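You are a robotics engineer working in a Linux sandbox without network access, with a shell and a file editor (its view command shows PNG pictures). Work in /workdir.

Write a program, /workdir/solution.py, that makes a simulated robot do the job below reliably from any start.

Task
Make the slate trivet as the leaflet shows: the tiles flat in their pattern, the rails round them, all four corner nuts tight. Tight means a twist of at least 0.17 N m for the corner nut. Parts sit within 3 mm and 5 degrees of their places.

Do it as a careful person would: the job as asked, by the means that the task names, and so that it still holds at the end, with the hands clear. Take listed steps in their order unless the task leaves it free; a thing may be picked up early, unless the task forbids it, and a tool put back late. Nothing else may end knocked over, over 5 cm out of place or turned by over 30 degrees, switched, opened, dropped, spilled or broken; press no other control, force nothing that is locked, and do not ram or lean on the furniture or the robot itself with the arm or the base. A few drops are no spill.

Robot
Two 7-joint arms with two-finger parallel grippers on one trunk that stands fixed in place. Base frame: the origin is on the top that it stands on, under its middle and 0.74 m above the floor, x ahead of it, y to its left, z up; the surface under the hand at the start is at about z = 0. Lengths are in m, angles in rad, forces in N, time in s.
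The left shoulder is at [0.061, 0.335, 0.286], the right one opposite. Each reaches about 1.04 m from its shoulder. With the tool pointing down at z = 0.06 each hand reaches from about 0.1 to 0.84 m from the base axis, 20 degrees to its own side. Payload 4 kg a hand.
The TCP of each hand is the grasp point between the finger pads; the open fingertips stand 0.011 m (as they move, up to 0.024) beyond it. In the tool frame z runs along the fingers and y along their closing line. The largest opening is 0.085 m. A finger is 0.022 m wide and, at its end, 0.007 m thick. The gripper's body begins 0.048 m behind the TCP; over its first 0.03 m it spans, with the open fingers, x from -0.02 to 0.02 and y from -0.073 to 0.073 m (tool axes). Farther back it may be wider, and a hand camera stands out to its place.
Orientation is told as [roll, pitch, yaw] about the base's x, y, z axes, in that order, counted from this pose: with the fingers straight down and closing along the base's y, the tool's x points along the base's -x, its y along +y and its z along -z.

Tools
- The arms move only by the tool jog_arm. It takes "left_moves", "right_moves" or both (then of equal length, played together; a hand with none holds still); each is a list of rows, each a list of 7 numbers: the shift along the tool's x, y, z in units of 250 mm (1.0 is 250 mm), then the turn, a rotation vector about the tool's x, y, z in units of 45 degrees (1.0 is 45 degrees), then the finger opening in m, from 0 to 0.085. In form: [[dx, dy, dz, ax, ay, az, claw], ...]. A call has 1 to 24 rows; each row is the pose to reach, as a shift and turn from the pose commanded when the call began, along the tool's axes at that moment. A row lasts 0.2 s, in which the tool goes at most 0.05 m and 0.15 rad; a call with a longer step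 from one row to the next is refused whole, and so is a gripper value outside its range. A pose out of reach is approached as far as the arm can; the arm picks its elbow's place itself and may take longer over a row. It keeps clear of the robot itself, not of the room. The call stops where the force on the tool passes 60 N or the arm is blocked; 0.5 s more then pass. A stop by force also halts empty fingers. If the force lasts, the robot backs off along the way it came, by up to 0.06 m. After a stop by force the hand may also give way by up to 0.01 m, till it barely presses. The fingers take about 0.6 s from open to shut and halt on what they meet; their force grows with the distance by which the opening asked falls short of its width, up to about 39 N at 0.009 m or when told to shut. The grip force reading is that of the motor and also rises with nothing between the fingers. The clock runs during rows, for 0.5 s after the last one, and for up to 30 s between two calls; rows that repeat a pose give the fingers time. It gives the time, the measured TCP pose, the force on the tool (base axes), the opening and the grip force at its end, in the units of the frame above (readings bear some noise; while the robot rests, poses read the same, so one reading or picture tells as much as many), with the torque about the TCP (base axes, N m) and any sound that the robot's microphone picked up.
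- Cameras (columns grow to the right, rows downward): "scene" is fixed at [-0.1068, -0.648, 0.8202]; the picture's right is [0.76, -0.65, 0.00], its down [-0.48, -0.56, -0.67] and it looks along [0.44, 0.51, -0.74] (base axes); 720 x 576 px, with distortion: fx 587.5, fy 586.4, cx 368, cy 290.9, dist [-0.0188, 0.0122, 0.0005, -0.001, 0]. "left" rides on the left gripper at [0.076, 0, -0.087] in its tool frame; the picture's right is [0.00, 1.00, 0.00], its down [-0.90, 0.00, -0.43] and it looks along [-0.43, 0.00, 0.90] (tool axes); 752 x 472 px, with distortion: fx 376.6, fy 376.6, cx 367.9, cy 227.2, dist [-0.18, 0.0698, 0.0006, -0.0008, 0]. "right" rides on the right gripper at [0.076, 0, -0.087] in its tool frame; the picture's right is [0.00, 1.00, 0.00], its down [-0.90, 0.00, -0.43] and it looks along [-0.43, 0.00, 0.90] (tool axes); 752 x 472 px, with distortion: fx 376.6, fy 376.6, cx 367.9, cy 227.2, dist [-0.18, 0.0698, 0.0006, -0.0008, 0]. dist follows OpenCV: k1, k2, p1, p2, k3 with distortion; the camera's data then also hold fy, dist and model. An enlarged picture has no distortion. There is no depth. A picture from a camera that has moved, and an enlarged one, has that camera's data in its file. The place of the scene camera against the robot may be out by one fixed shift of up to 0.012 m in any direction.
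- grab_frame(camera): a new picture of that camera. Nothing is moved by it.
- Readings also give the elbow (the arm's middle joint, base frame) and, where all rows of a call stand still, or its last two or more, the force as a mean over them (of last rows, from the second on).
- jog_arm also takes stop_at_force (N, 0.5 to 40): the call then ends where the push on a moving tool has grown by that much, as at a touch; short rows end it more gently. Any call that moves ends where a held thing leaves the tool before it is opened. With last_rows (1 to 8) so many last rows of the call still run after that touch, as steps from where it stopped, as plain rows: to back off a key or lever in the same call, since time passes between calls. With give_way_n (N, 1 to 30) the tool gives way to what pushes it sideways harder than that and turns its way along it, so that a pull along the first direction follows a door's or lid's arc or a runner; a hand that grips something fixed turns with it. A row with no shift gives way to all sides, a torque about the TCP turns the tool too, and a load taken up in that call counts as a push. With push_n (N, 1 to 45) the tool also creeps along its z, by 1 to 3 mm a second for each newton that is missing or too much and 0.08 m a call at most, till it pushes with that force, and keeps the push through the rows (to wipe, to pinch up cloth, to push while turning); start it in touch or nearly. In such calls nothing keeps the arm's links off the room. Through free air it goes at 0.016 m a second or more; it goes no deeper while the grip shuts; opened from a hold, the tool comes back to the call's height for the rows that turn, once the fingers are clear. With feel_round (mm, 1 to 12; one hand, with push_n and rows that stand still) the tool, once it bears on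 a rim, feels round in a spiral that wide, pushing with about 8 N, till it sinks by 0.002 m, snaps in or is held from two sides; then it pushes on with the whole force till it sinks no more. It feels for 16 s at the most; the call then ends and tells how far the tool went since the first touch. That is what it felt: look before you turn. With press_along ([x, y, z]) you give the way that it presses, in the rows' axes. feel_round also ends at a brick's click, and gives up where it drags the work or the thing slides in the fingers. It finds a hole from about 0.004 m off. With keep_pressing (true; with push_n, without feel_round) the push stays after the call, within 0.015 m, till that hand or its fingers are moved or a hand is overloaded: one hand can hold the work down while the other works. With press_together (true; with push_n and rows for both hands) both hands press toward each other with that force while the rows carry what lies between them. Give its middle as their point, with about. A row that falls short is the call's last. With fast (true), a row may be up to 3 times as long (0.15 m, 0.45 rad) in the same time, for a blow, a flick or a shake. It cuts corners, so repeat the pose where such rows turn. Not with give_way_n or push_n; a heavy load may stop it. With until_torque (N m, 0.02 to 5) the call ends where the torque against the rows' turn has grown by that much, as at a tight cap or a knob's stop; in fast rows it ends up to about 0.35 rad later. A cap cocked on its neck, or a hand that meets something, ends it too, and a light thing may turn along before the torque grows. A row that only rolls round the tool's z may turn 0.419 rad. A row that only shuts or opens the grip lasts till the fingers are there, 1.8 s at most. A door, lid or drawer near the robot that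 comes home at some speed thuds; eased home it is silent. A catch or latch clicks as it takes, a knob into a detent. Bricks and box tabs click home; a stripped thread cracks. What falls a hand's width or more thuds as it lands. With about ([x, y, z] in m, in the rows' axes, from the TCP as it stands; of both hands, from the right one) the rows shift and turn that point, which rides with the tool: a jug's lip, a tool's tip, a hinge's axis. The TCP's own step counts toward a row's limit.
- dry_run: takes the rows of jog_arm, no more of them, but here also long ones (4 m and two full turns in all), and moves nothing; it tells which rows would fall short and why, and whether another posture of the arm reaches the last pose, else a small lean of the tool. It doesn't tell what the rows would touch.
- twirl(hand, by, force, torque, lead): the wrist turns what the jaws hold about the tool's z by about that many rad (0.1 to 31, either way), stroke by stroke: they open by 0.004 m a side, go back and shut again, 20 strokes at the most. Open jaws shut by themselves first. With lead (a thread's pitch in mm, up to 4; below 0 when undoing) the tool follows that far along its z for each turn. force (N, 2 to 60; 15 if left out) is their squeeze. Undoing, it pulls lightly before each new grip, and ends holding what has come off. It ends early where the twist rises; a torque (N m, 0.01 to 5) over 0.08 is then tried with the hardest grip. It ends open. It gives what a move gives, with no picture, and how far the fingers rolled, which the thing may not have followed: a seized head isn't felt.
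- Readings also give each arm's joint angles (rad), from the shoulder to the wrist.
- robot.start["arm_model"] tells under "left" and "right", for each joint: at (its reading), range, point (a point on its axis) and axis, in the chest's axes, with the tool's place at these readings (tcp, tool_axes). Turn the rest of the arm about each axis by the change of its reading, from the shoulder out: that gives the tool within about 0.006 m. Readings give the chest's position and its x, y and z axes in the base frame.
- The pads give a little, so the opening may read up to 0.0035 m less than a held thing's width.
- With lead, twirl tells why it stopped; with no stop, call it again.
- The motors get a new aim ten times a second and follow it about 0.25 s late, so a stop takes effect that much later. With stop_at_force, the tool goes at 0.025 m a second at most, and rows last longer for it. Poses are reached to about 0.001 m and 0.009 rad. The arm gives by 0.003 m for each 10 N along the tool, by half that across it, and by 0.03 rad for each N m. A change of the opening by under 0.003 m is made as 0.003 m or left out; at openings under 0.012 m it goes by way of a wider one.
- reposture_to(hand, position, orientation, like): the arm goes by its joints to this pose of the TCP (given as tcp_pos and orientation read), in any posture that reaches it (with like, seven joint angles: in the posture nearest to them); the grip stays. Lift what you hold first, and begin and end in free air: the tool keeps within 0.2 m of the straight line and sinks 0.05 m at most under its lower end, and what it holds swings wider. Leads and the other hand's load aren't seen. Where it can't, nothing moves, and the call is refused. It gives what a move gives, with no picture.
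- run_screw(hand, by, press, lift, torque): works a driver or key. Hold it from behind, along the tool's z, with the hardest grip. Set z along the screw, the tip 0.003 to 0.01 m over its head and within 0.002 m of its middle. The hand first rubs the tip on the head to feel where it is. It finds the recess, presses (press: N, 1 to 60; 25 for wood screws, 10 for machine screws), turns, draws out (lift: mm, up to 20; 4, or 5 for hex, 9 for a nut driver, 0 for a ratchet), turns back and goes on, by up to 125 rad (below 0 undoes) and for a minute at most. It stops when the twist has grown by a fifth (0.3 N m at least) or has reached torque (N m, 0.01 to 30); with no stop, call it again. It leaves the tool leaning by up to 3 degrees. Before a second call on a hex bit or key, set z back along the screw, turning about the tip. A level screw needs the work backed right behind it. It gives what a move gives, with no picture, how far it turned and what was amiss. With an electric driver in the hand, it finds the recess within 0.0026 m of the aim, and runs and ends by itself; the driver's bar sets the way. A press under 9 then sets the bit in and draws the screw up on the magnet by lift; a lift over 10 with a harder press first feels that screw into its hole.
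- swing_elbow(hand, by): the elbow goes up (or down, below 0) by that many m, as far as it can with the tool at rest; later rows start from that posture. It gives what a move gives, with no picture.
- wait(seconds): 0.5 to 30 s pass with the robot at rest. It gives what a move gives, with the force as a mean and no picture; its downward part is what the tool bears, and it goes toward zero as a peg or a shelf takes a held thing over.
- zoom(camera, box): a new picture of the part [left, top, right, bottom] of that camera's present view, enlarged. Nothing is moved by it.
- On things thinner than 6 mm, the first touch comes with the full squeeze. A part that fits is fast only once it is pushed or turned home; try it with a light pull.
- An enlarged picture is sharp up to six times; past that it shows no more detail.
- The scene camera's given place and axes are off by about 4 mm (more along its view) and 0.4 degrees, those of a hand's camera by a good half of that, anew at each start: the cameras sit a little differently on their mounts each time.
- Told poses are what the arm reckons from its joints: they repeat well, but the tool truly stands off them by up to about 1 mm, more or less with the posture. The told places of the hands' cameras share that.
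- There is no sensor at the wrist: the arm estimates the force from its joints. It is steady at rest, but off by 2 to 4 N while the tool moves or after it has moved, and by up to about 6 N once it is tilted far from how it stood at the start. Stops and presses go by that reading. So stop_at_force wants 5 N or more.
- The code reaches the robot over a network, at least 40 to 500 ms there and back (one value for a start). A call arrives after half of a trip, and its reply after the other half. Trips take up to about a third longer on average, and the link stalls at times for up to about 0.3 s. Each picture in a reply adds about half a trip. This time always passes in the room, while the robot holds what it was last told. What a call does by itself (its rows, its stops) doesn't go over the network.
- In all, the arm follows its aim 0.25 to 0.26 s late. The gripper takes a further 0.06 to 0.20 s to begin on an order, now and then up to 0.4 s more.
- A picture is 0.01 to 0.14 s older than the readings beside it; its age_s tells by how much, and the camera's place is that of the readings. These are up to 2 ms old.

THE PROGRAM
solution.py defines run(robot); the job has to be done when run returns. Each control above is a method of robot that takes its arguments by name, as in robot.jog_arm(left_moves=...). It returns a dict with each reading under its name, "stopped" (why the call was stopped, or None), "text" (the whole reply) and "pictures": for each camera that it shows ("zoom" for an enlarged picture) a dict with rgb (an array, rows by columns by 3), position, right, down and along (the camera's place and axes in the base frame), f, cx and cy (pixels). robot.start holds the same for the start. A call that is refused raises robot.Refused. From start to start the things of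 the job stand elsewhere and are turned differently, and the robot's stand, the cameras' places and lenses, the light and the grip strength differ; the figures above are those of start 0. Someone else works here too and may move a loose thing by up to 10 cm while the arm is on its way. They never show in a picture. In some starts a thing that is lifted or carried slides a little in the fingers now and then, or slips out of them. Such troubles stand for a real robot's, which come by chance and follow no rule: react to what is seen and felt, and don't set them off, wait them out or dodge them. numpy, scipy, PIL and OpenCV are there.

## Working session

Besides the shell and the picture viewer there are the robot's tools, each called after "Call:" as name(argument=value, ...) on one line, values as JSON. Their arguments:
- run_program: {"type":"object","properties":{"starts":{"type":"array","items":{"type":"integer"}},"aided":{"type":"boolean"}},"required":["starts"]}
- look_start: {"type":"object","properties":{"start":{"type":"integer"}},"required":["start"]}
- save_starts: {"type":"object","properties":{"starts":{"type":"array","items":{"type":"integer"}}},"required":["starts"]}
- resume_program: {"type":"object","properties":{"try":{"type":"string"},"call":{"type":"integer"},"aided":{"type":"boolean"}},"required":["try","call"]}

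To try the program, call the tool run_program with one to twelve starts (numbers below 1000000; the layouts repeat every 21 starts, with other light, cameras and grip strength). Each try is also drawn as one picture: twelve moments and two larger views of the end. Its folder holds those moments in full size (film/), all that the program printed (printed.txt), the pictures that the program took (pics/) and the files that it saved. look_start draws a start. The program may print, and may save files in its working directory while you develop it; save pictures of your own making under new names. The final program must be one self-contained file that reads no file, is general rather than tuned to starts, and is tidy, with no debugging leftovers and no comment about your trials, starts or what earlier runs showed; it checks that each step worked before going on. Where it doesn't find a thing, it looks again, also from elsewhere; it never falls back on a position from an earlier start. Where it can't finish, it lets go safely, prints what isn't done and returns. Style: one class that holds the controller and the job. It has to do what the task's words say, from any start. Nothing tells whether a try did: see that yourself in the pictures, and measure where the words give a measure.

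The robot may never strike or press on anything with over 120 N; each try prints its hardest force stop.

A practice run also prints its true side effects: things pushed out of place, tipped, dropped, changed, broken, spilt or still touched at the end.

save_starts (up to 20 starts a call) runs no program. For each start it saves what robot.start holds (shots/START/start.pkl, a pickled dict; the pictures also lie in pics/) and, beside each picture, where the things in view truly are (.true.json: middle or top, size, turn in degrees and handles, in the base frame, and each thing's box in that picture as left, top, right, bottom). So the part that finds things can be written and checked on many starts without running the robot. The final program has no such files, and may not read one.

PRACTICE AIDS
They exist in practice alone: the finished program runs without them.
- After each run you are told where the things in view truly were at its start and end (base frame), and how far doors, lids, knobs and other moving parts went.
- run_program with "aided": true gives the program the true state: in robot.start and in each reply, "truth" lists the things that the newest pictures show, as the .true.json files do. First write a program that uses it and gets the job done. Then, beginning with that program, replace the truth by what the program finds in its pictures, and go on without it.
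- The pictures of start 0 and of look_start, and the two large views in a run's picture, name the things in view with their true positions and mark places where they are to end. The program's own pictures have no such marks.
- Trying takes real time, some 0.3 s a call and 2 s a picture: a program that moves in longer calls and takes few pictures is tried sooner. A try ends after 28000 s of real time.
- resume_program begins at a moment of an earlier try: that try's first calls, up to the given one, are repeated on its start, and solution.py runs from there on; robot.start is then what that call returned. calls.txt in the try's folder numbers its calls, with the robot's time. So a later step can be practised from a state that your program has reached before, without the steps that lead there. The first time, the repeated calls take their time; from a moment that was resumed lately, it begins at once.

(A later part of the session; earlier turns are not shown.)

```bash
cd /workdir && ls && wc -l src/*.py && cat src/a_head.py src/b_vision.py
```

```text
build.sh
lib0.py
lib1.py
lib2.py
pics
runs
shots
solution.py
src
src_bak_031
src_bak_036
src_bak_039
start0
tmp
   434 src/a_head.py
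   212 src/b_vision.py
   231 src/c_find.py
   198 src/d_arm.py
  1265 src/e_job.py
  2340 total
"""Assemble the slate trivet of the leaflet with two arms and their hand cameras."""
import itertools
from contextlib import suppress
from types import SimpleNamespace as Item

import cv2
import numpy as np
from scipy import ndimage
from scipy.linalg import eigvalsh
from scipy.optimize import least_squares, linprog
from scipy.spatial import Delaunay
from scipy.spatial.distance import cdist
from scipy.spatial.transform import Rotation

HANDS = ("left", "right")
TURN = 2 * np.pi

# The kit (m). Board axes: x along its length, origin in the middle of its top.
BOARD_LENGTH, BOARD_WIDTH, BOARD_HEIGHT, SLAB_HEIGHT = 0.276, 0.192, 0.020, 0.0163
FIELD_X, FIELD_Y = 0.112, 0.070
STUD_X, STUD_Y, STUD_HEIGHT, STUD_RADIUS, STUD_PLAY = 0.125, 0.083, 0.029, 0.003, 0.0007
TILE_HEIGHT, TILE_INSET = 0.012, 0.0007
RAIL_WIDTH, RAIL_HEIGHT, LAP_LENGTH, HOLE_RADIUS = 0.026, 0.016, 0.0265, 0.0037
NUT_RADIUS, NUT_HEAD, NUT_COLLAR, COLLAR_RADIUS, BORE_RADIUS = 0.0127, 0.010, 0.004, 0.0075, 0.0033
NUT_HEIGHT, NUT_WIDTH, THREAD_LENGTH, THREAD_PITCH = NUT_HEAD + NUT_COLLAR, 0.024, 0.006, 0.001
BEVEL = 0.00015
PAGE_WIDTH, PAGE_HEIGHT, PAGE_LEAN, STAND_DEPTH = 0.420, 0.306, 0.51, 0.2
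SHELF_DEPTH, SHELF_HEIGHT = 0.185, 0.63
PAGE_DRAWINGS = list(itertools.product((-0.134, 0, 0.134), (0.046, 0.131, 0.218)))

# The robot (m, rad).
WIDE_OPEN, DRAG_OPENING, PUSH_OPENING, FINGER_HALF, HAND_LENGTH = 0.085, 0.014, 0.03, 0.011, 0.310
ROW_SHIFT, ROW_TURN, MOST_ROWS = 0.04, 0.13, 24
ROW_UNITS = np.repeat([0.25, np.pi / 4], 3)
TOOL_DOWN = np.diag([-1.0, 1.0, -1.0, 1.0])
TRAVEL_HEIGHT, TURNING_TILT = 0.062, 1.0
TILTS = (0, 0.25, -0.25, 0.5, -0.5, 0.7, -0.7, 0.9, 1.1)


# ---------------------------------------------------------------- poses

def pose(x=0.0, y=0.0, z=0.0, yaw=0.0):
    c, s = np.cos(yaw), np.sin(yaw)
    return np.array([[c, -s, 0, x], [s, c, 0, y], [0, 0, 1, z], [0, 0, 0, 1.0]])


def screw(six):
    """The pose with this shift and rotation vector."""
    out = np.eye(4)
    out[:3, :3] = Rotation.from_rotvec(six[3:]).as_matrix()
    out[:3, 3] = six[:3]
    return out


def unscrew(frame):
    return np.r_[frame[:3, 3], Rotation.from_matrix(frame[:3, :3]).as_rotvec()]


def inverse(frame):
    out = np.eye(4)
    out[:3, :3] = frame[:3, :3].T
    out[:3, 3] = -frame[:3, :3].T @ frame[:3, 3]
    return out


def carry(frame, points):
    return np.asarray(points) @ frame[:3, :3].T + frame[:3, 3]


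def heading(frame):
    return np.arctan2(frame[1, 0], frame[0, 0])


def wrap(angle, period=TURN):
    return (angle + period / 2) % period - period / 2


def unit(vectors):
    return vectors / np.maximum(np.linalg.norm(vectors, axis=-1, keepdims=True), 1e-12)


def levelled(frame, z=None):
    return pose(frame[0, 3], frame[1, 3], frame[2, 3] if z is None else z, heading(frame))


def raised(frame, by):
    return pose(z=by) @ frame


def drawn_back(tools, by):
    return tools @ pose(z=-by)


def askew(frame):
    return frame[2, 2] < np.cos(0.06)


def tilted(angle):
    """A tool that points down, tipped about its closing line toward its camera's side."""
    return TOOL_DOWN @ screw([0, 0, 0, 0, angle, 0])


# ---------------------------------------------------------------- shapes

EDGE, LINE, RIM = range(3)
UP, DOWN = np.array([0, 0, 1.0]), np.array([0, 0, -1.0])
QUARTER_TURN = screw([0, 0, 0, 0, -np.pi / 2, 0])


def rectangle(x0, x1, y0, y1):
    return np.array([[x0, y0], [x1, y0], [x1, y1], [x0, y1]], float)


def circle(x, y, radius, corners):
    angles = np.arange(corners) * TURN / corners
    return np.c_[x + radius * np.cos(angles), y + radius * np.sin(angles)]


def prism(outline, bottom, top):
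    """A convex solid over a counter-clockwise outline, with its bounding planes."""
    along = unit(np.roll(outline, -1, 0) - outline)
    outward = np.c_[along[:, 1], -along[:, 0], np.zeros(len(along))]
    normals = np.vstack([outward, [0, 0, 1], [0, 0, -1]])
    offsets = np.r_[(outward[:, :2] * outline).sum(1), top, -bottom]
    corners = np.vstack([np.c_[outline, np.full(len(outline), z)] for z in (bottom, top)])
    return Item(outline=outline, bottom=bottom, top=top, normals=normals, offsets=offsets, corners=corners)


def placed(solid, frame):
    normals = solid.normals @ frame[:3, :3].T
    return Item(normals=normals, offsets=solid.offsets + normals @ frame[:3, 3], corners=carry(frame, solid.corners))


def outside(solid, points):
    """How far points are outside a convex solid at least (below 0 inside)."""
    return (points @ solid.normals.T - solid.offsets).max(-1)


def hides(solid, points, eye, grow=0.0):
    """Which lines of sight from the points to the eye pass through the solid."""
    near = points @ solid.normals.T - solid.offsets - grow
    far = solid.normals @ eye - solid.offsets - grow
    crossing = near / np.where(np.abs(near - far) < 1e-12, 1e-12, near - far)
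    enter = np.where((near > 0) & (far <= 0), crossing, 0).max(1)
    leave = np.where((near <= 0) & (far > 0), crossing, 1).min(1)
    return (enter < leave) & ~((near > 0) & (far > 0)).any(1)


def gaps(solids, others, shifts=np.zeros((1, 3))):
    """The least gap between solids and others for each shift (below 0 if they overlap); headroom counts fourfold."""
    least, reach = np.full(len(shifts), 0.05), np.abs(shifts).max() * 1.5 + 0.05
    for solid, other in itertools.product(solids, others):
        normals = np.vstack([other.normals, -solid.normals])
        normals = normals * np.where(np.abs(normals[:, 2:]) > 0.99, 4, 1)
        apart = (solid.corners @ normals.T).min(0) - (other.corners @ normals.T).max(0)
        if apart.max() < reach:
            least = np.minimum(least, (apart + shifts @ normals.T).max(1))
    return least


def free_ways(solid, others, shifts):
    """Along which shifts a solid slides without running into others."""
    free = np.ones(len(shifts), bool)
    for other in others:
        allowed = min(0.0, gaps([solid], [other])[0]) - 0.0002
        for share in (0.03, 0.1, 0.2, 0.35, 0.5, 0.65, 0.8, 1.0):
            free &= gaps([solid], [other], share * shifts) > allowed
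    return free


def level_grid(reach, step):
    steps = np.arange(-round(reach / step), round(reach / step) + 1) * step
    return np.dstack(np.meshgrid(steps, steps, [0.0])).reshape(-1, 3)


def strokes(a, b, spacing, face, other, role, trim=0.0012):
    """Short pieces of the edge a-b between two faces: middle, direction, half length, normals, role."""
    a, b = np.array([a, b], float) - BEVEL * (face + other) * (role == EDGE)
    length = np.linalg.norm(b - a)
    trim = min(trim, 0.15 * length)
    count = max(1, int(round((length - 2 * trim) / spacing)))
    half = (length - 2 * trim) / count / 2
    along = (b - a) / length
    return [np.r_[a + along * (trim + (2 * k + 1) * half), along, half, face, other, role] for k in range(count)]


def shape(solids, spacing, extra=(), uprights=True, plain=False):
    """Solids together with the pieces of their edges that lie on the outside; a plain shape has one even colour."""
    rows = []
    for solid in solids:
        count = len(solid.outline)
        own = []
        for k in range(count):
            a, b, side = solid.outline[k], solid.outline[(k + 1) % count], solid.normals[k]
            own += strokes([*a, solid.top], [*b, solid.top], spacing, UP, side, EDGE)
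            own += strokes([*a, solid.bottom], [*b, solid.bottom], spacing, DOWN, side, EDGE)
            if uprights:
                own += strokes([*b, solid.bottom], [*b, solid.top], 0.02, solid.normals[(k + 1) % count], side, EDGE)
        rows += [row for row in own if all(outside(other, row[:3]) > 2 * BEVEL for other in solids if other is not solid)]
    widest = max(solids, key=lambda solid: np.ptp(solid.outline[:, 0]))
    return Item(solids=solids, edges=np.array(rows + list(extra)), outline=widest.outline, top=solids[-1].top,
                body=prism(widest.outline, solids[0].bottom, solids[-1].top), plain=plain)


def joined(pieces):
    """One model out of several, each given with its pose."""
    edges, solids = [], []
    for model, frame in pieces:
        rows = model.edges.copy()
        rows[:, :3] = carry(frame, rows[:, :3])
        for first in (3, 7, 10):
            rows[:, first:first + 3] = rows[:, first:first + 3] @ frame[:3, :3].T
        edges.append(rows)
        solids += [placed(solid, frame) for solid in model.solids]
    return Item(edges=np.vstack(edges), solids=solids, plain=False)


def rim(x, y, z, radius):
    ring = circle(x, y, radius / np.cos(np.pi / 12), 12)
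    return [row for a, b in zip(ring, np.roll(ring, -1, 0)) for row in strokes([*a, z], [*b, z], 1, UP, UP, RIM, 0.0003)]


def rail_shape(length, lap_on_top):
    half, side, middle = length / 2, RAIL_WIDTH / 2, length / 2 - LAP_LENGTH
    low, high = (0, RAIL_HEIGHT / 2), (RAIL_HEIGHT / 2, RAIL_HEIGHT)
    whole, inner = rectangle(-half, half, -side, side), rectangle(-middle, middle, -side, side)
    solids = [prism(inner if lap_on_top else whole, *low), prism(whole if lap_on_top else inner, *high)]
    top = RAIL_HEIGHT if lap_on_top else RAIL_HEIGHT / 2
    return shape(solids, 0.007, rim(half - side, 0, top, HOLE_RADIUS) + rim(side - half, 0, top, HOLE_RADIUS))


def nut_shape(bottom):
    """A nut's head at this height, with the mouth of its bore: on the head, or on the collar of an upturned one."""
    head = prism(circle(0, 0, NUT_RADIUS, 24), bottom, bottom + NUT_HEAD)
    return shape([head], 1, rim(0, 0, NUT_HEIGHT, BORE_RADIUS), uprights=False)


def tipped_nut_shape():
    """A nut that stands on its rim, its collar toward -x."""
    half = NUT_HEAD / 2
    collar, head = prism(circle(0, 0, COLLAR_RADIUS, 12), half, half + NUT_COLLAR), prism(circle(0, 0, NUT_RADIUS, 24), -half, half)
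    nut = joined([(shape([head, collar], 1), pose(z=NUT_RADIUS) @ QUARTER_TURN)])
    model = shape([prism(rectangle(-half - NUT_COLLAR, half, -NUT_RADIUS, NUT_RADIUS), 0, 1.5 * NUT_RADIUS)], 1)
    model.edges, model.solids = nut.edges, [prism(rectangle(-half, half, -half, half), 0, BEVEL)] + nut.solids
    return model


def standing_shape(tile, side):
    """A tile that stands on one of its sides, its faces toward x; a pointed one has its outline and top below the point."""
    normal, half = tile.body.normals[side], TILE_HEIGHT / 2
    frame = pose(-half, 0, tile.body.offsets[side])
    frame[:3, :3] = UP, np.cross(UP, normal), -normal
    model = joined([(tile, frame)])
    solid = model.solids[0]
    (_, left, _), (_, right, height) = solid.corners.min(0), solid.corners.max(0)
    model.top = 0.6 * height if tile is CORNER else height
    line, foot = np.linspace((0, left, model.top), (0, right, model.top)), rectangle(-half, half, left, right)
    model.outline = rectangle(-half, half, *line[outside(solid, line) < BEVEL][[0, -1], 1])
    model.body, model.solids = prism(foot, 0, height), [prism(foot, 0, BEVEL), solid]
    return model


def board_shape():
    a, h = FIELD_Y, FIELD_Y / 2
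    lines = [((a, 0), (h, h)), ((h, h), (0, a)), ((0, a), (-h, h)), ((-h, h), (-a, 0)), ((0, 0), (h, h)),
             ((0, 0), (-h, h)), ((a, 0), (a, a)), ((a, 0), (a, -a)), ((a, 0), (FIELD_X, 0))]
    marks = [row for sign in (1, -1) for p, q in np.array(lines) * sign
             for row in strokes([*p, 0], [*q, 0], 0.007, UP, UP, LINE, 0.004)]
    slab = prism(rectangle(-BOARD_LENGTH / 2, BOARD_LENGTH / 2, -BOARD_WIDTH / 2, BOARD_WIDTH / 2), -SLAB_HEIGHT, 0)
    return shape([slab], 0.010, marks)


def page_shape():
    xs, ys = np.linspace(-0.201, 0.201, 4), np.linspace(0.007, 0.2735, 4)
    lines = [((x, ys[0]), (x, ys[-1])) for x in xs] + [((xs[0], y), (xs[-1], y)) for y in ys]
    rows = [row for p, q in lines for row in strokes([*p, 0], [*q, 0], 0.02, UP, UP, LINE)]
    return Item(edges=np.array(rows), solids=[], plain=False)


SQUARE_HALF = FIELD_Y / np.sqrt(8) - TILE_INSET
END_HALF_X, END_HALF_Y = (FIELD_X - FIELD_Y) / 2 - TILE_INSET, FIELD_Y / 2 - TILE_INSET
CORNER_LEG, CORNER_CLIP = FIELD_Y - TILE_INSET * (2 + np.sqrt(2)), 0.004
CORNER_MIDDLE = CORNER_LEG / 3
CORNER_OUTLINE = np.array([[CORNER_CLIP, 0], [CORNER_LEG - CORNER_CLIP, 0], [CORNER_LEG - CORNER_CLIP, CORNER_CLIP],
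                           [CORNER_CLIP, CORNER_LEG - CORNER_CLIP], [0, CORNER_LEG - CORNER_CLIP],
                           [0, CORNER_CLIP]]) - CORNER_MIDDLE
SQUARE, END, CORNER = (shape([prism(outline, 0, TILE_HEIGHT)], 0.006, plain=True) for outline in (
    rectangle(-SQUARE_HALF, SQUARE_HALF, -SQUARE_HALF, SQUARE_HALF),
    rectangle(-END_HALF_X, END_HALF_X, -END_HALF_Y, END_HALF_Y), CORNER_OUTLINE))
NUT, BOARD, PAGE = nut_shape(NUT_COLLAR), board_shape(), page_shape()
STUDS = [prism(circle(x, y, STUD_RADIUS, 8), 0, STUD_HEIGHT) for x in (STUD_X, -STUD_X) for y in (STUD_Y, -STUD_Y)]
FRAMED_BOARD = prism(BOARD.outline, -BOARD_HEIGHT, RAIL_HEIGHT)
PAGE_MOUNTING = screw([0, 0, 0.003, np.pi / 2 - PAGE_LEAN, 0, 0])
PAGE_TOP = PAGE_HEIGHT * PAGE_MOUNTING[1:3, 1]
LEAFLET = placed(prism(np.array([[0, 0], [STAND_DEPTH, 0], PAGE_TOP + (0.004, 0), PAGE_TOP]),
                       -PAGE_WIDTH / 2, PAGE_WIDTH / 2), np.eye(4)[[2, 0, 1, 3]])
WALL = prism(rectangle(-3, 3, 0, 1), -1, 3)


def kind(model, period, width, grips, tips=0.002, tilt=0.5, release=0.0005, touches=((0, 0),)):
    """A kind of part.

    period: the turn after which it looks the same (0 for a round one); width: the opening that holds it;
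    grips: x, y and yaw of the fingers on it; tips: their height over its bottom; tilt: how far the tool may lean
    when it lays the part; release: how high over its seat it is let go; touches: where fingertips can drag it.
    """
    return Item(shape=model, period=period, width=width, grips=grips, tips=tips, tilt=tilt, release=release,
                touches=touches)


# A rail is held so that the camera looks down on the hole at one end.
CORNER_GRIP = (CORNER_LEG + CORNER_CLIP) / 4 - CORNER_MIDDLE
SQUARE_KIND = kind(SQUARE, np.pi / 2, 2 * SQUARE_HALF, [(0, 0, 0)])
END_KIND = kind(END, np.pi, 2 * END_HALF_X, [(0, 0, np.pi / 2)])
KINDS = {
    "long rail": kind(rail_shape(BOARD_LENGTH, False), np.pi, RAIL_WIDTH, [(-0.06, 0, 0)], 0.005, 0.25, 0.002,
                      [(0, 0), (0.09, 0), (-0.09, 0)]),
    "short rail": kind(rail_shape(BOARD_WIDTH, True), np.pi, RAIL_WIDTH, [(-0.01, 0, 0)], 0.008, 0.0, 0.0055,
                       [(0, 0), (0.06, 0), (-0.06, 0)]),
    "orange tile": SQUARE_KIND,
    "green tile": SQUARE_KIND,
    "beige tile": kind(CORNER, TURN, (CORNER_LEG - CORNER_CLIP) / np.sqrt(2),
                       [(CORNER_GRIP, CORNER_GRIP, yaw) for yaw in (0.75 * np.pi, -0.25 * np.pi)],
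                       touches=[(-0.0025, -0.0025)]),
    "grey tile": END_KIND,
    "black tile": END_KIND,
    "nut": kind(NUT, 0.0, NUT_WIDTH, [(0, 0, 0)], tilt=0.0, release=THREAD_LENGTH),
< truncated lines 349-406 >
...ghts, tops * (outside(solid, feet + np.outer(tops, UP)) < 1e-6))
    along, across, z = linprog(UP, -points - UP, -heights, bounds=(None, None)).x
    return levelled(frame, z) @ screw([0, 0, 0, np.arctan(across), -np.arctan(along), 0])


def nearest_turn(name, frame, reference):
    """Of a part's poses that look the same, the one that is turned most like the reference."""
    period, turn = KINDS[name].period, heading(inverse(frame) @ reference)
    return frame @ pose(yaw=turn - wrap(turn, period) if period else turn)


def like_turns(name):
    """The turns after which a part looks the same."""
    return np.array([pose(yaw=turn) for turn in np.arange(0, TURN - 0.01, KINDS[name].period or TURN / 16)])


def ways_to_hold(name, most_tilt):
    """Tool poses in a part's axes: one row for each way to hold it, with all its turns that look the same."""
    sort = KINDS[name]
    return np.array([[turn @ pose(x, y, sort.tips, yaw)
                      @ pose(-FINGER_HALF * np.sin(np.clip(tilt, -0.55, 0.55)), 0, FINGER_HALF * abs(np.sin(tilt)))
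                      @ tilted(tilt) @ pose(z=-tip_length(sort.width)) for turn in like_turns(name)]
                     for x, y, yaw in sort.grips for tilt in TILTS if abs(tilt) <= most_tilt])


def quarter_turn(name):
    """How a nut lies after a quarter turn, and the tool's poses in its axes before and after, the fingers clear of the table."""
    lies = list(NUT_LIES)
    turned = lies[lies.index(name) + 1]
    before, after = NUT_LIES[name], NUT_LIES[turned]
    x, z = 0.0015 + FINGER_HALF * np.array([np.cos(TURNING_TILT), np.sin(TURNING_TILT)]) - (after, before)
    tool = pose(x, 0, z) @ tilted(TURNING_TILT) @ pose(z=-tip_length(NUT_WIDTH))
    return turned, pose(z=before) @ tool, pose(z=after) @ QUARTER_TURN @ tool


def tip_length(opening):
    """How far the fingertips stand beyond the TCP: they swing on links."""
    return 0.0243 - 0.0574 * (1 - np.sqrt(1 - (opening / 0.1148 - 0.1) ** 2))


def finger_solids(tool, opening):
    """Pad and holder of each finger."""
    tip, solids = tip_length(opening), []
    for sign in (1, -1):
        for half, inner, outer, front in ((FINGER_HALF, 0, 0.007, tip), (0.0072, 0.007, 0.0132, tip - 0.006)):
            y0, y1 = sorted((sign * (opening / 2 + inner), sign * (opening / 2 + outer)))
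            solids.append(placed(prism(rectangle(-half, half, y0, y1), tip - 0.038, front), tool))
    return solids


# ---------------------------------------------------------------- pictures

# Tones are the logs of brightness, of red over blue and of red over green.
TONE_MIX = np.array([[1 / 3, 1, 1], [1 / 3, 0, -1], [1 / 3, -1, 0]], np.float32)
STEP = 0.5


def make_camera(picture):
    """The camera of a picture, with a mask for what is hidden from it."""
    frame = pose(*picture["position"])
    frame[:3, :3] = Rotation.from_matrix(np.transpose([picture["right"], picture["down"], picture["along"]])).as_matrix()
    return Item(frame=frame, blocked=np.zeros(np.shape(picture["rgb"])[:2], np.uint8),
                focal=np.array([picture["f"], picture.get("fy", picture["f"])], float),
                centre=np.array([picture["cx"], picture["cy"]], float),
                dist=np.array(picture.get("dist", np.zeros(5)), float))


def make_view(picture):
    """A picture with its camera."""
    rgb = np.asarray(picture["rgb"], np.float32) + 12
    return Item(**vars(make_camera(picture)), light=rgb ** 1.8, tones=np.log(rgb) @ TONE_MIX)


def project(view, points):
    """Pixels of points given in the base frame; what is behind the camera lands far outside."""
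    local = (points - view.frame[:3, 3]) @ view.frame[:3, :3]
    depth = np.maximum(local[..., 2], 1e-3)
    x, y = np.clip(local[..., 0] / depth, -4, 4), np.clip(local[..., 1] / depth, -4, 4)
    k1, k2, p1, p2, k3 = view.dist
    rr = x * x + y * y
    held = np.minimum(rr, 2.2)
    radial = 1 + held * (k1 + held * (k2 + held * k3))
    bent = np.stack([x * radial + 2 * p1 * x * y + p2 * (rr + 2 * x * x),
                     y * radial + p1 * (rr + 2 * y * y) + 2 * p2 * x * y], -1)
    return np.where(local[..., 2:] > 1e-3, bent * view.focal + view.centre, -1e4)


def in_sight(view, pixels, border=4):
    height, width = view.blocked.shape
    x, y = pixels[..., 0], pixels[..., 1]
    inside = (x >= border) & (x < width - border) & (y >= border) & (y < height - border)
    return inside & (view.blocked[np.clip(y, 0, height - 1).astype(int), np.clip(x, 0, width - 1).astype(int)] == 0)


def sample(image, pixels):
    grid = pixels.reshape(pixels.shape[0], -1, 2).astype(np.float32)
    values = cv2.remap(image, grid, None, cv2.INTER_LINEAR, borderMode=cv2.BORDER_REPLICATE)
    return values.reshape(*pixels.shape[:-1], *image.shape[2:])


def block_out(view, corners, grow=0):
    """Mark the convex hull of these points as hidden."""
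    ahead = (corners - view.frame[:3, 3]) @ view.frame[:3, 2] > 0.01
    if ahead.sum() >= 3:
        hull = cv2.convexHull(project(view, corners[ahead]).round().astype(np.int32))
        cv2.fillConvexPoly(view.blocked, hull, 1)
        if grow:
            cv2.polylines(view.blocked, [hull], True, 1, 2 * grow)


def block_fingers(view, tool, opening):
    grow = int(round(view.focal[0] / 110))
    for solid in finger_solids(tool, opening):
        block_out(view, solid.corners, grow)
    side, tip = opening / 2, tip_length(opening)
    inner = [(0.014, side + 0.002, tip - 0.04), (0.014, side + 0.014, tip - 0.04), (0.019, 0.006, -0.075), (0.019, 0.025, -0.075)]
    outer = [(0.014, side + 0.01, tip - 0.047), (0.014, side + 0.031, tip - 0.046), (0.014, 0.025, -0.075), (0.014, 0.066, -0.075)]
    palm = [(0.0375, y, z) for y in (0, 0.015) for z in (-0.0646, -0.075)]
    for link, sign in itertools.product((inner, outer, palm), (1, -1)):
        block_out(view, carry(tool, [(face * x, sign * y, z) for x, y, z in link for face in (1, -1)]), grow)


def block_balls(view, balls):
    """Mark what these balls (x, y, z, radius) hide."""
    for *centre, radius in balls:
        away = centre - view.frame[:3, 3]
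        if np.linalg.norm(away) > 1.2 * radius:
            across = unit(np.cross(away, view.frame[:3, 1]))
            ring = circle(0, 0, radius / np.sqrt(1 - radius ** 2 / (away @ away)), 12)
            block_out(view, centre + ring @ np.array([across, unit(np.cross(away, across))]))


def visible_edges(view, model, frame, blockers):
    """The pieces of a model's edges that the camera sees, which of them form its outline, and what share of it."""
    eye, edges = carry(inverse(frame), view.frame[:3, 3]), model.edges
    sight = unit(eye - edges[:, :3])
    first, second = (sight * edges[:, 7:10]).sum(1), (sight * edges[:, 10:13]).sum(1)
    outline = ((first > 0) != (second > 0)) | ((edges[:, 13] != EDGE) & (first > 0.12))
    keep = np.abs((sight * edges[:, 3:6]).sum(1)) < 0.9
    for solid in model.solids:
        keep &= ~hides(solid, edges[:, :3], eye, -2 * BEVEL)
    facing = max(1, (keep & outline).sum())
    # Beside a neighbour a top edge is all that shows of the outline; a taller neighbour's shadow may lie over it.
    for solid in blockers:
        beside, above = (outside(solid, carry(frame, edges[:, :3] + 0.004 * edges[:, 10:13] + rise * UP)) < 0
                         for rise in (-0.002, 0.002))
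        outline |= beside & (edges[:, 9] > 0.99) & (first > 0.12)
        keep &= ~(beside & above)
    keep &= outline | ((np.minimum(first, second) > 0.12) & ((edges[:, 7:10] * edges[:, 10:13]).sum(1) < 0.8))
    for sign in (-1, 1):
        ends = carry(frame, edges[:, :3] + sign * edges[:, 3:6] * edges[:, 6:7])
        keep &= in_sight(view, project(view, ends))
        for solid in blockers:
            keep &= ~hides(solid, ends + 0.0015 * UP, view.frame[:3, 3], 0.0004)
    return edges[keep], outline[keep], min(1.0, (keep & outline).sum() / facing)


def edge_pixels(view, edges, frame):
    """Nine pixels along each piece of edge, and its normal in the picture, which points away from the model's middle."""
    spread = np.linspace(-1, 1, 9)[None, :, None]
    pixels = project(view, carry(frame, edges[:, None, :3] + spread * (edges[:, 3:6] * edges[:, 6:7])[:, None]))
    normals = unit(pixels[:, -1] - pixels[:, 0])[:, ::-1] * (-1, 1)
    inward = ((pixels[:, 4] - project(view, frame[:3, 3])) * normals).sum(1, keepdims=True) < 0
    return pixels, np.where(inward, -normals, normals)


def edge_responses(view, edges, pixels, normals, reach):
    """The contrast found across each piece of edge at each offset."""
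    pad, count = 8, int(np.ceil(reach / STEP))
    offsets = np.arange(-count - pad, count + pad + 1) * STEP
    spots = pixels[:, None] + offsets[None, :, None, None] * normals[:, None, None]
    profile = sample(view.light, spots).mean(2)
    level = ndimage.uniform_filter1d(ndimage.maximum_filter1d(profile, 2 * pad + 1, axis=1), 3, axis=1)
    slopes = ndimage.gaussian_filter1d(profile, 1.5, axis=1, order=1) / level
    steps = 4 * np.linalg.norm(slopes @ TONE_MIX * (1, 1.6, 2.2), axis=2)
    lines = 14 * (ndimage.gaussian_filter1d(profile, 2.0, axis=1, order=2) / level).mean(2)
    response = np.where(edges[:, 13:] == LINE, np.maximum(lines, 0), steps) * in_sight(view, spots[:, :, 4], 1)
    return offsets[pad:-pad], response[:, pad:-pad]


def belonging(view, model, frame, edges, normals, offsets):
    """How far an edge at each offset counts for a plain model: the colour of its top has to run right up to it.

    That tells its own edges from those of shadows and of neighbours.
    """
    inward = edges * np.r_[0.65, 0.65, 0, np.ones(11)] + np.eye(14)[2] * model.top
    own = sample(view.tones, edge_pixels(view, inward, frame)[0]).mean(1, keepdims=True)
    behind = np.r_[offsets[0] + STEP * np.arange(-16, 0), offsets] - 2
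    spots = edge_pixels(view, edges, frame)[0][:, None] + behind[None, :, None, None] * normals[:, None, None]
    unlike = (((sample(view.tones, spots).mean(2) - own) / (0.2, 0.12, 0.08)) ** 2).sum(2)
    alike = np.exp(-0.5 * ndimage.maximum_filter1d(unlike, 17, axis=1)[:, 8:-8])
    return (0.25 + 0.75 * alike) * np.where(edges[:, 9:10] > 0.99, 1.0, 0.6)


def best_match(jacobian, strengths, offsets, slack, finest):
    """The change of pose that lays most edge pieces on found edges, by a search from coarse to fine."""
    dice, index = np.random.default_rng(0), np.arange(len(jacobian))
    changes = np.vstack([np.zeros(6), dice.normal(size=(1500, 6)) * slack])
    width = max(finest, offsets[-1] / 6)
    while True:
        span = int(np.ceil(1.5 * width / STEP))
        dome = -0.4 * (np.arange(-span, span + 1) * STEP / width) ** 2
        near = ndimage.grey_dilation(strengths, structure=dome[None], mode="constant").clip(0)
        near[:, [0, -1]] = 0
        bins = np.clip((changes @ jacobian.T - offsets[0]) / STEP + 0.5, 0, len(offsets) - 1).astype(int)
        score = near[index, bins].sum(1) - 0.15 * ((changes / slack) ** 2).sum(1)
        changes = changes[np.argsort(-score)[:50]]
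        if width <= finest:
            return changes[0]
        scaled = jacobian * slack / (0.6 * width)
        spread = np.linalg.cholesky(np.linalg.inv(scaled.T @ scaled / len(scaled) + 4 * np.eye(6)))
        changes = np.vstack([changes, changes.repeat(30, 0) + dice.normal(size=(1500, 6)) @ spread.T * slack])
        width = max(finest, 0.6 * width)


def fit(view, model, frame, slack, blockers=()):
    """Fit a model to the edges of a picture.

    slack gives, for each shift and turn in the model's own axes, how far the guess may be out.
    The result holds the pose, the share of the outline that was found, and how strongly the edges support it.
    """
    slack, start = np.maximum(np.array(slack, float), 1e-7), frame
    finest = max(0.7, 0.00025 * view.focal[0] / np.linalg.norm(frame[:3, 3] - view.frame[:3, 3]))
    for stage, leeway in enumerate((slack, slack / 4, slack * 0)):
        edges, outline, whole = visible_edges(view, model, frame, blockers)
        if outline.sum() < 4:
            return Item(frame=start, share=0.0, support=0.0, whole=0.0, seen=0)
        pixels, normals = edge_pixels(view, edges, frame)
        nudges = [project(view, carry(frame @ screw(1e-5 * axis), edges[:, :3])) for axis in np.eye(6)]
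        jacobian = np.stack([((nudged - pixels[:, 4]) * normals).sum(1) / 1e-5 for nudged in nudges], 1)
        reach = min(70, 2.2 * np.linalg.norm(jacobian * leeway, axis=1).max() + 3 * finest)
        offsets, response = edge_responses(view, edges, pixels, normals, reach)
        peaks = np.where(response >= ndimage.maximum_filter1d(response, 3), response, 0)
        worth = belonging(view, model, frame, edges, normals, offsets) if model.plain else np.where(outline, 1.0, 0.4)[:, None]
        strengths = worth * peaks ** 2 / (peaks ** 2 + 0.1 ** 2)
        if stage < 2:
            frame = frame @ screw(best_match(jacobian, strengths, offsets, leeway, finest))
    drift, change, index = unscrew(inverse(start) @ frame), np.zeros(6), np.arange(len(edges))
    for _ in range(6):
        nearness = np.exp(-0.5 * ((offsets - (jacobian @ change)[:, None]) / finest) ** 2)
        best = np.clip((strengths * nearness).argmax(1), 1, len(offsets) - 2)
        before, peak, after = (response[index, best + k] for k in (-1, 0, 1))
        found = offsets[best] + STEP * np.clip(0.5 * (before - after) / np.minimum(before - 2 * peak + after, -1e-6), -1, 1)
        miss = (found - jacobian @ change) / finest
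        weight = strengths[index, best] / (1 + miss ** 2) ** 2 / finest ** 2
        normal = jacobian.T @ (weight[:, None] * jacobian) + np.diag(1 / slack ** 2)
        change = np.linalg.solve(normal, jacobian.T @ (weight * found) - drift / slack ** 2)
    # The two edges of a narrow joint between tiles blur into one, which lies a little outside.
    good = (np.abs(miss - 0.8) < 3.2 if model.plain else np.abs(miss) < 1.6) & (peaks[index, best] > 0.06)
    # A long part matches along its sides wherever it slides, so the least supported direction caps the share.
    across = unit(jacobian[:, :2])
    weakest = eigvalsh(*(across[pieces].T @ across[pieces] + 1.5 * np.eye(2) for pieces in (good & outline, outline)))[0]
    return Item(frame=frame @ screw(change), share=min(good[outline].mean(), weakest + 0.3), whole=whole, edges=edges,
                support=weight.sum() * finest ** 2 / outline.sum(), seen=int(outline.sum()), good=good, outline=outline,
                normals=normals, pixels=pixels[:, 4] + normals * found[:, None])


def misses(view, result, frame):
    """By how many millimetres the edges found in a fit miss the model, were it at this pose."""
    points = carry(frame, result.edges[result.good, :3])
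    across = ((project(view, points) - result.pixels[result.good]) * result.normals[result.good]).sum(1)
    return 1000 * across * np.linalg.norm(points - view.frame[:3, 3], axis=1) / view.focal[0]
```

```bash
cd /workdir && cat src/c_find.py
```

```text
# ---------------------------------------------------------------- finding things

# Lowest and highest tones of each thing against the bare table.
COLOURS = {name: np.array(ranges).T for name, ranges in {
    "table": [(-0.5, 0.25), (-0.08, 0.1), (-0.05, 0.05)],
    "board": [(-0.65, -0.1), (0.36, 0.68), (0.12, 0.28)],
    "long rail": [(-1.6, -0.3), (0.25, 0.95), (0.22, 0.65)],
    "short rail": [(-1.6, -0.3), (0.25, 0.95), (0.22, 0.65)],
    "orange tile": [(-0.85, -0.25), (0.55, 1.1), (0.29, 0.52)],
    "green tile": [(-1.2, -0.15), (-0.2, 0.05), (-0.35, -0.11)],
    "beige tile": [(-0.6, 0.05), (0.14, 0.31), (0.02, 0.13)],
    "grey tile": [(-0.62, -0.2), (-0.18, -0.045), (-0.05, 0.03)],
    "black tile": [(-2.2, -0.72), (-0.15, 0.08), (-0.05, 0.07)],
    "nut": [(-1.7, 0.5), (0.3, 1.5), (-0.05, 0.38)],
}.items()}


def likeness(name, tones):
    low, high = COLOURS[family(name)]
    return np.clip(np.minimum(tones - low, high - tones) / (0.2, 0.065, 0.05) + 1, 0, 1).min(-1)


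def table_tint(view):
    """The tones of the bare table: the least warm of the bright colours in the picture."""
    tones = view.tones[::4, ::4][view.blocked[::4, ::4] == 0]
    tones = tones[tones[:, 0] > np.percentile(tones[:, 0], 95) - 0.4]
    return np.median(tones[np.abs(tones[:, 1] - np.percentile(tones[:, 1], 15)) < 0.08], 0)


def lighting(tones):
    """How bright the bare table would be where the table or the board shows these tones."""
    return tones[..., 0] + 0.35 * np.clip(tones[..., 1] / 0.5, 0, 1)


def chart(view, z, middle, radius, cell):
    """A picture laid out on the level z as seen from straight above, in tones against the table."""
    steps = np.arange(-radius, radius, cell)
    points = np.dstack(np.meshgrid(middle[0] + steps, middle[1] + steps, [z]))
    pixels = project(view, points)
    seen = in_sight(view, pixels) & (unit(view.frame[:3, 3] - points)[..., 2] > 0.3)
    tones = sample(cv2.GaussianBlur(view.tones, (0, 0), 0.8), pixels) - view.tint.astype(np.float32)
    window = np.ones((2 * int(0.04 / cell) + 1,) * 2, np.uint8)
    light = cv2.dilate(np.where(seen, lighting(tones), -9).astype(np.float32), window)
    light = cv2.erode(np.where(seen, light, 9).astype(np.float32), window)
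    bare = (seen & (np.abs(tones[..., 1]) < 0.1) & (tones[..., 0] > light - 0.1)).astype(np.float32)
    size = (int(0.12 / cell),) * 2
    tones[..., 1:] -= cv2.blur(tones[..., 1:] * bare[..., None], size) / (cv2.blur(bare, size)[..., None] + 0.05)
    tones[..., 0] -= np.maximum(light, -1.0)
    return Item(points=points, tones=tones, seen=seen, cell=cell)


def best_places(plan, evidence, model, period, band, least):
    """Poses, best first, where the evidence fills a model's outline and is lacking round it."""
    size = np.linalg.norm(model.outline, axis=1).max()
    steps = np.arange(-int((size + band) / plan.cell) - 1, int((size + band) / plan.cell) + 2) * plan.cell
    grid, column = np.dstack(np.meshgrid(steps, steps, [0.0])), prism(model.outline, -1, 1)
    yaws = np.linspace(0, period, max(1, int(period * size / (0.7 * band))), endpoint=False)
    best, best_yaw = np.full(evidence.shape, -1.0, np.float32), np.zeros(evidence.shape)
    for yaw in yaws:
        distance = outside(placed(column, pose(yaw=yaw)), grid)
        inner, outer = distance < -0.15 * band, (distance > 0.3 * band) & (distance < 1.2 * band)
        kernel = (inner / inner.sum() - outer / outer.sum()).astype(np.float32)
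        score = cv2.filter2D(evidence.astype(np.float32), -1, kernel, borderType=cv2.BORDER_CONSTANT)
        best_yaw[score > best] = yaw
        best = np.maximum(best, score)
    peaks = np.argwhere((best > least) & (best >= ndimage.maximum_filter(best, int(0.025 / plan.cell))))
    peaks = sorted(map(tuple, peaks), key=lambda peak: -best[peak])
    return [pose(*plan.points[peak][:2], 0, best_yaw[peak]) for peak in peaks[:8]]


def colour_fit(view, name, frame):
    """How well a part's top has its colour, how far that runs on past a side, and how bare its surroundings are."""
    model = KINDS[name].shape
    outline, normals = model.outline, model.body.normals[:-2, :2]
    middles = (outline + np.roll(outline, -1, 0)) / 2

    def tones_at(points, z):
        pixels = project(view, carry(frame, np.c_[points, np.full(len(points), z)]))
        return sample(view.tones, pixels[None])[0] - view.tint, in_sight(view, pixels)

    ring, seen = tones_at(np.vstack([p + d * normals for p in (outline, middles) for d in (0.014, 0.024)]), 0)
    top, shown = tones_at(np.vstack([f * p for p in (outline, middles) for f in (0.45, 0.6, 0.75)]), model.top)
    if seen.sum() < 4 or shown.sum() < 4:
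        return 0.0, 1.0, 0.0
    white = np.array([np.percentile(lighting(ring[seen]), 70), 0, 0])
    bare = np.maximum(likeness("table", ring[seen] - white), likeness("board", ring[seen] - white))
    beyond = [tones_at(middles + 0.008 * normals, z) for z in (0, model.top)]
    spill = np.min([likeness(name, tones - white) * visible for tones, visible in beyond], 0)
    return likeness(name, top[shown] - white).mean(), spill.max(), bare.mean() * (white[0] > -0.9)


def hue_fit(view, name, frame):
    """How much of a part's top has its hue, however bright it is; from close by, colours may look paler."""
    model = KINDS[name].shape
    ring = np.vstack([model.outline, (model.outline + np.roll(model.outline, -1, 0)) / 2])
    points = np.vstack([np.c_[share * ring, np.full(len(ring), model.top)] for share in (0.45, 0.6, 0.75)])
    pixels = project(view, carry(frame, points))
    tones = sample(view.tones, pixels[None])[0][in_sight(view, pixels)] - view.tint
    tones[:, 0] = COLOURS[family(name)][:, 0].mean()
    return max(likeness(name, tones * (1, gain, gain)).mean() for gain in (1, 1.4)) if len(tones) else 0.0


def find_parts(view, names, middle, radius):
    """The parts of these kinds that lie on the table within a square round the middle."""
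    plan, found = chart(view, 0.008, middle, radius, 0.002), []
    for name in names:
        kind = KINDS[name]
        size = np.abs(kind.shape.outline).max()
        slack = (max(0.003, 0.08 * size), 0.003, 0.0005, 0, 0, min(0.08, 0.002 / size) if kind.period else 0)
        for guess in best_places(plan, likeness(name, plan.tones) * plan.seen, kind.shape, kind.period, 0.009, 0.42):
            result = fit(view, kind.shape, guess, slack)
            if result.whole < 0.85:
                continue
            # Bottom edges may be lost in a shadow, and glare may wash out the colour of wood and brass.
            share = max(result.share, result.good[result.edges[:, 9] > 0.99].mean())
            match, spill, bare = colour_fit(view, name, result.frame)
            match = max(match, 0.7 * (result.share > 0.95 and not kind.shape.plain))
            merit = share * result.whole * match * min(1.0, bare / 0.8) * (1 - 0.5 * spill)
            if share > (0.65 if kind.shape.plain else 0.87) and merit > 0.5:
                found.append((merit + 3 * size, loose_part(name, levelled(result.frame, 0))))
    kept = []
    for _, part in sorted(found, key=lambda pair: -pair[0]):
        if not any(overlap(part, other) for other in kept):
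            kept.append(part)
    return kept


def stray_places(view, name, level, middle, radius, things):
    """Where on a level the colour of a part shows, though other things (name and solid) should show there."""
    sort, eye = KINDS[name], view.frame[:3, 3]
    plan = chart(view, level + 0.8 * sort.shape.top, middle, radius, 0.002)
    ground = eye + (plan.points - eye) * eye[2] / (eye[2] - plan.points[0, 0, 2])
    expected = 0.6 * likeness("table", plan.tones)
    for other, solid in things:
        covered = hides(solid, ground.reshape(-1, 3), eye).reshape(expected.shape)
        alike = np.array_equal(COLOURS[family(other)], COLOURS[family(name)])
        expected[covered] = 1 if alike else 0.6 * likeness(other, plan.tones[covered])
    evidence = likeness(name, plan.tones) * (1 - expected) * plan.seen
    return [raised(place, level) for place in best_places(plan, evidence, sort.shape, sort.period, 0.009, 0.25)[:4]]


def apart(part, other):
    return np.linalg.norm(part.frame[:2, 3] - other.frame[:2, 3])


def overlap(part, other):
    """Whether the middle of one of two parts lies within the other."""
    return any(outside(placed(prism(KINDS[a.name].shape.outline, -1, 1), levelled(a.frame)), b.frame[:3, 3]) < 0.003
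               for a, b in ((part, other), (other, part)))


def fit_together(views, model, guess, slack, mounting):
    """Fit a thing that stands on the table to several pictures: its place and how many edges bear it out.

    The model's pose is the place times its mounting.
    """
    spread = np.array([0.01, 0.01, 0.05])
    fits = [(view, fit(view, model, guess @ mounting, slack)) for view in views]
    fits = [(view, result) for view, result in fits if result.share > 0.45]

    def moved(change):
        return guess @ pose(change[0], change[1], 0, change[2])

    def misfit(change):
        rows = [view.trust * misses(view, result, moved(change) @ mounting) for view, result in fits]
        return np.concatenate(rows + [change / spread])

    change = least_squares(misfit, np.zeros(3), x_scale=spread, loss="soft_l1").x
    return moved(change), sum(view.trust * result.share ** 2 * result.seen for view, result in fits)


def find_board(views):
    """The pose of the bare board; None if it isn't seen."""
    plans = [chart(view, BOARD_HEIGHT, (0.35, 0), 0.6, 0.004) for view in views]
    weights = [plan.seen * view.trust for plan, view in zip(plans, views)]
    evidence = sum((2 * likeness("board", plan.tones) - 1) * weight for plan, weight in zip(plans, weights))
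    found = [fit_together(views, BOARD, guess, (0.007, 0.007, 0, 0, 0, 0.04), pose(z=BOARD_HEIGHT))
             for guess in best_places(plans[0], evidence / (sum(weights) + 0.05), BOARD, np.pi, 0.014, 0.6)]
    place, support = max(found, key=lambda pair: pair[1], default=(None, 0))
    return raised(place, BOARD_HEIGHT) if support > 25 else None


def drawing_score(views, stances):
    """For each x, y and yaw of the leaflet, how many drawings on white paper are seen where they should be."""
    cell = [(0, 0), (0.02, 0.01), (-0.02, 0.01), (0.02, -0.01), (-0.02, -0.01),
            (0.058, -0.02), (-0.058, -0.02), (0.058, 0.005), (-0.058, 0.005)]
    right, back, up = carry(PAGE_MOUNTING, [(x + dx, y + dy, 0) for x, y in PAGE_DRAWINGS for dx, dy in cell]).T
    x, y, yaw = stances.T[:, :, None]
    points = np.stack([x + right * np.cos(yaw) - back * np.sin(yaw), y + right * np.sin(yaw) + back * np.cos(yaw),
                       up + 0 * x], -1)
    total = 0
    for view in views:
        pixels = project(view, points).reshape(len(stances), -1, len(cell), 2)
        seen, tones = in_sight(view, pixels), sample(view.tones, pixels) - view.tint
        white = tones[..., 0] - 1.5 * np.abs(tones[..., 1])
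        paper = np.where(seen[..., 5:], white[..., 5:], 1).min(2)
        ink = (np.clip((paper[..., None] - white[..., :5]) / 0.25 - 0.4, -0.5, 1) * seen[..., :5]).mean(2)
        total = total + (np.where(paper > -0.9, ink, -0.3) * seen[..., 5:].mean(2) ** 0.5).sum(1)
    return total


def find_leaflet(views, board):
    """The middle of the leaflet's foot (y toward its back) along a side of the board; None if it isn't seen."""
    dice = np.random.default_rng(0)
    along, back, turn = dice.uniform((-0.25, 0.09, -0.35), (0.25, 0.28, 0.35), (16000, 3)).T
    side = dice.choice([-1, 1], len(along))
    feet = carry(board, np.c_[along, back * side, 0 * along])
    stances = np.c_[feet[:, :2], heading(board) + turn + np.pi * (side < 0)]
    for spread in np.outer((1, 1, 0.5, 0.25), (0.01, 0.01, 0.04)):
        stances = stances[np.argsort(-drawing_score(views, stances))[:100]]
        stances = np.vstack([stances, stances.repeat(20, 0) + dice.normal(size=(2000, 3)) * spread])
    scores = drawing_score(views, stances)
    if scores.max() < 4:
        return None
    x, y, yaw = stances[scores.argmax()]
    return fit_together(views, PAGE, pose(x, y, 0, yaw), (0.007, 0.003, 0.006, 0.008, 0.025, 0.012), PAGE_MOUNTING)[0]


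def find_wall(views, leaflet):
    """The foot of the wall behind the leaflet (y into it), where the bright table ends; None if it isn't seen."""
    turns, depths = np.arange(-0.25, 0.25, 0.008), np.arange(0.16, 0.34, 0.004)
    grid = np.dstack(np.meshgrid(np.arange(-0.7, 0.7, 0.008), depths, [0.0]))
    scores = np.zeros((len(turns), len(depths) - 4))
    for view, (k, turn) in itertools.product(views, enumerate(turns)):
        pixels = project(view, carry(leaflet @ pose(yaw=turn), grid))
        tones, seen = sample(view.tones, pixels) - view.tint, in_sight(view, pixels)
        drop = tones[:-4, :, 0] - np.minimum(tones[3:-1, :, 0], tones[4:, :, 0])
        table = (np.abs(tones[:-4, :, 1]) < 0.15) & (tones[:-4, :, 0] > -1.0)
        scores[k] += (np.clip(drop / 0.25 - 0.6, -0.6, 1) * table * seen[:-4] * seen[4:]).sum(1)
    k, row = np.unravel_index(scores.argmax(), scores.shape)
    return leaflet @ pose(yaw=turns[k]) @ pose(y=depths[row + 2]) if scores.max() > 15 else None
```

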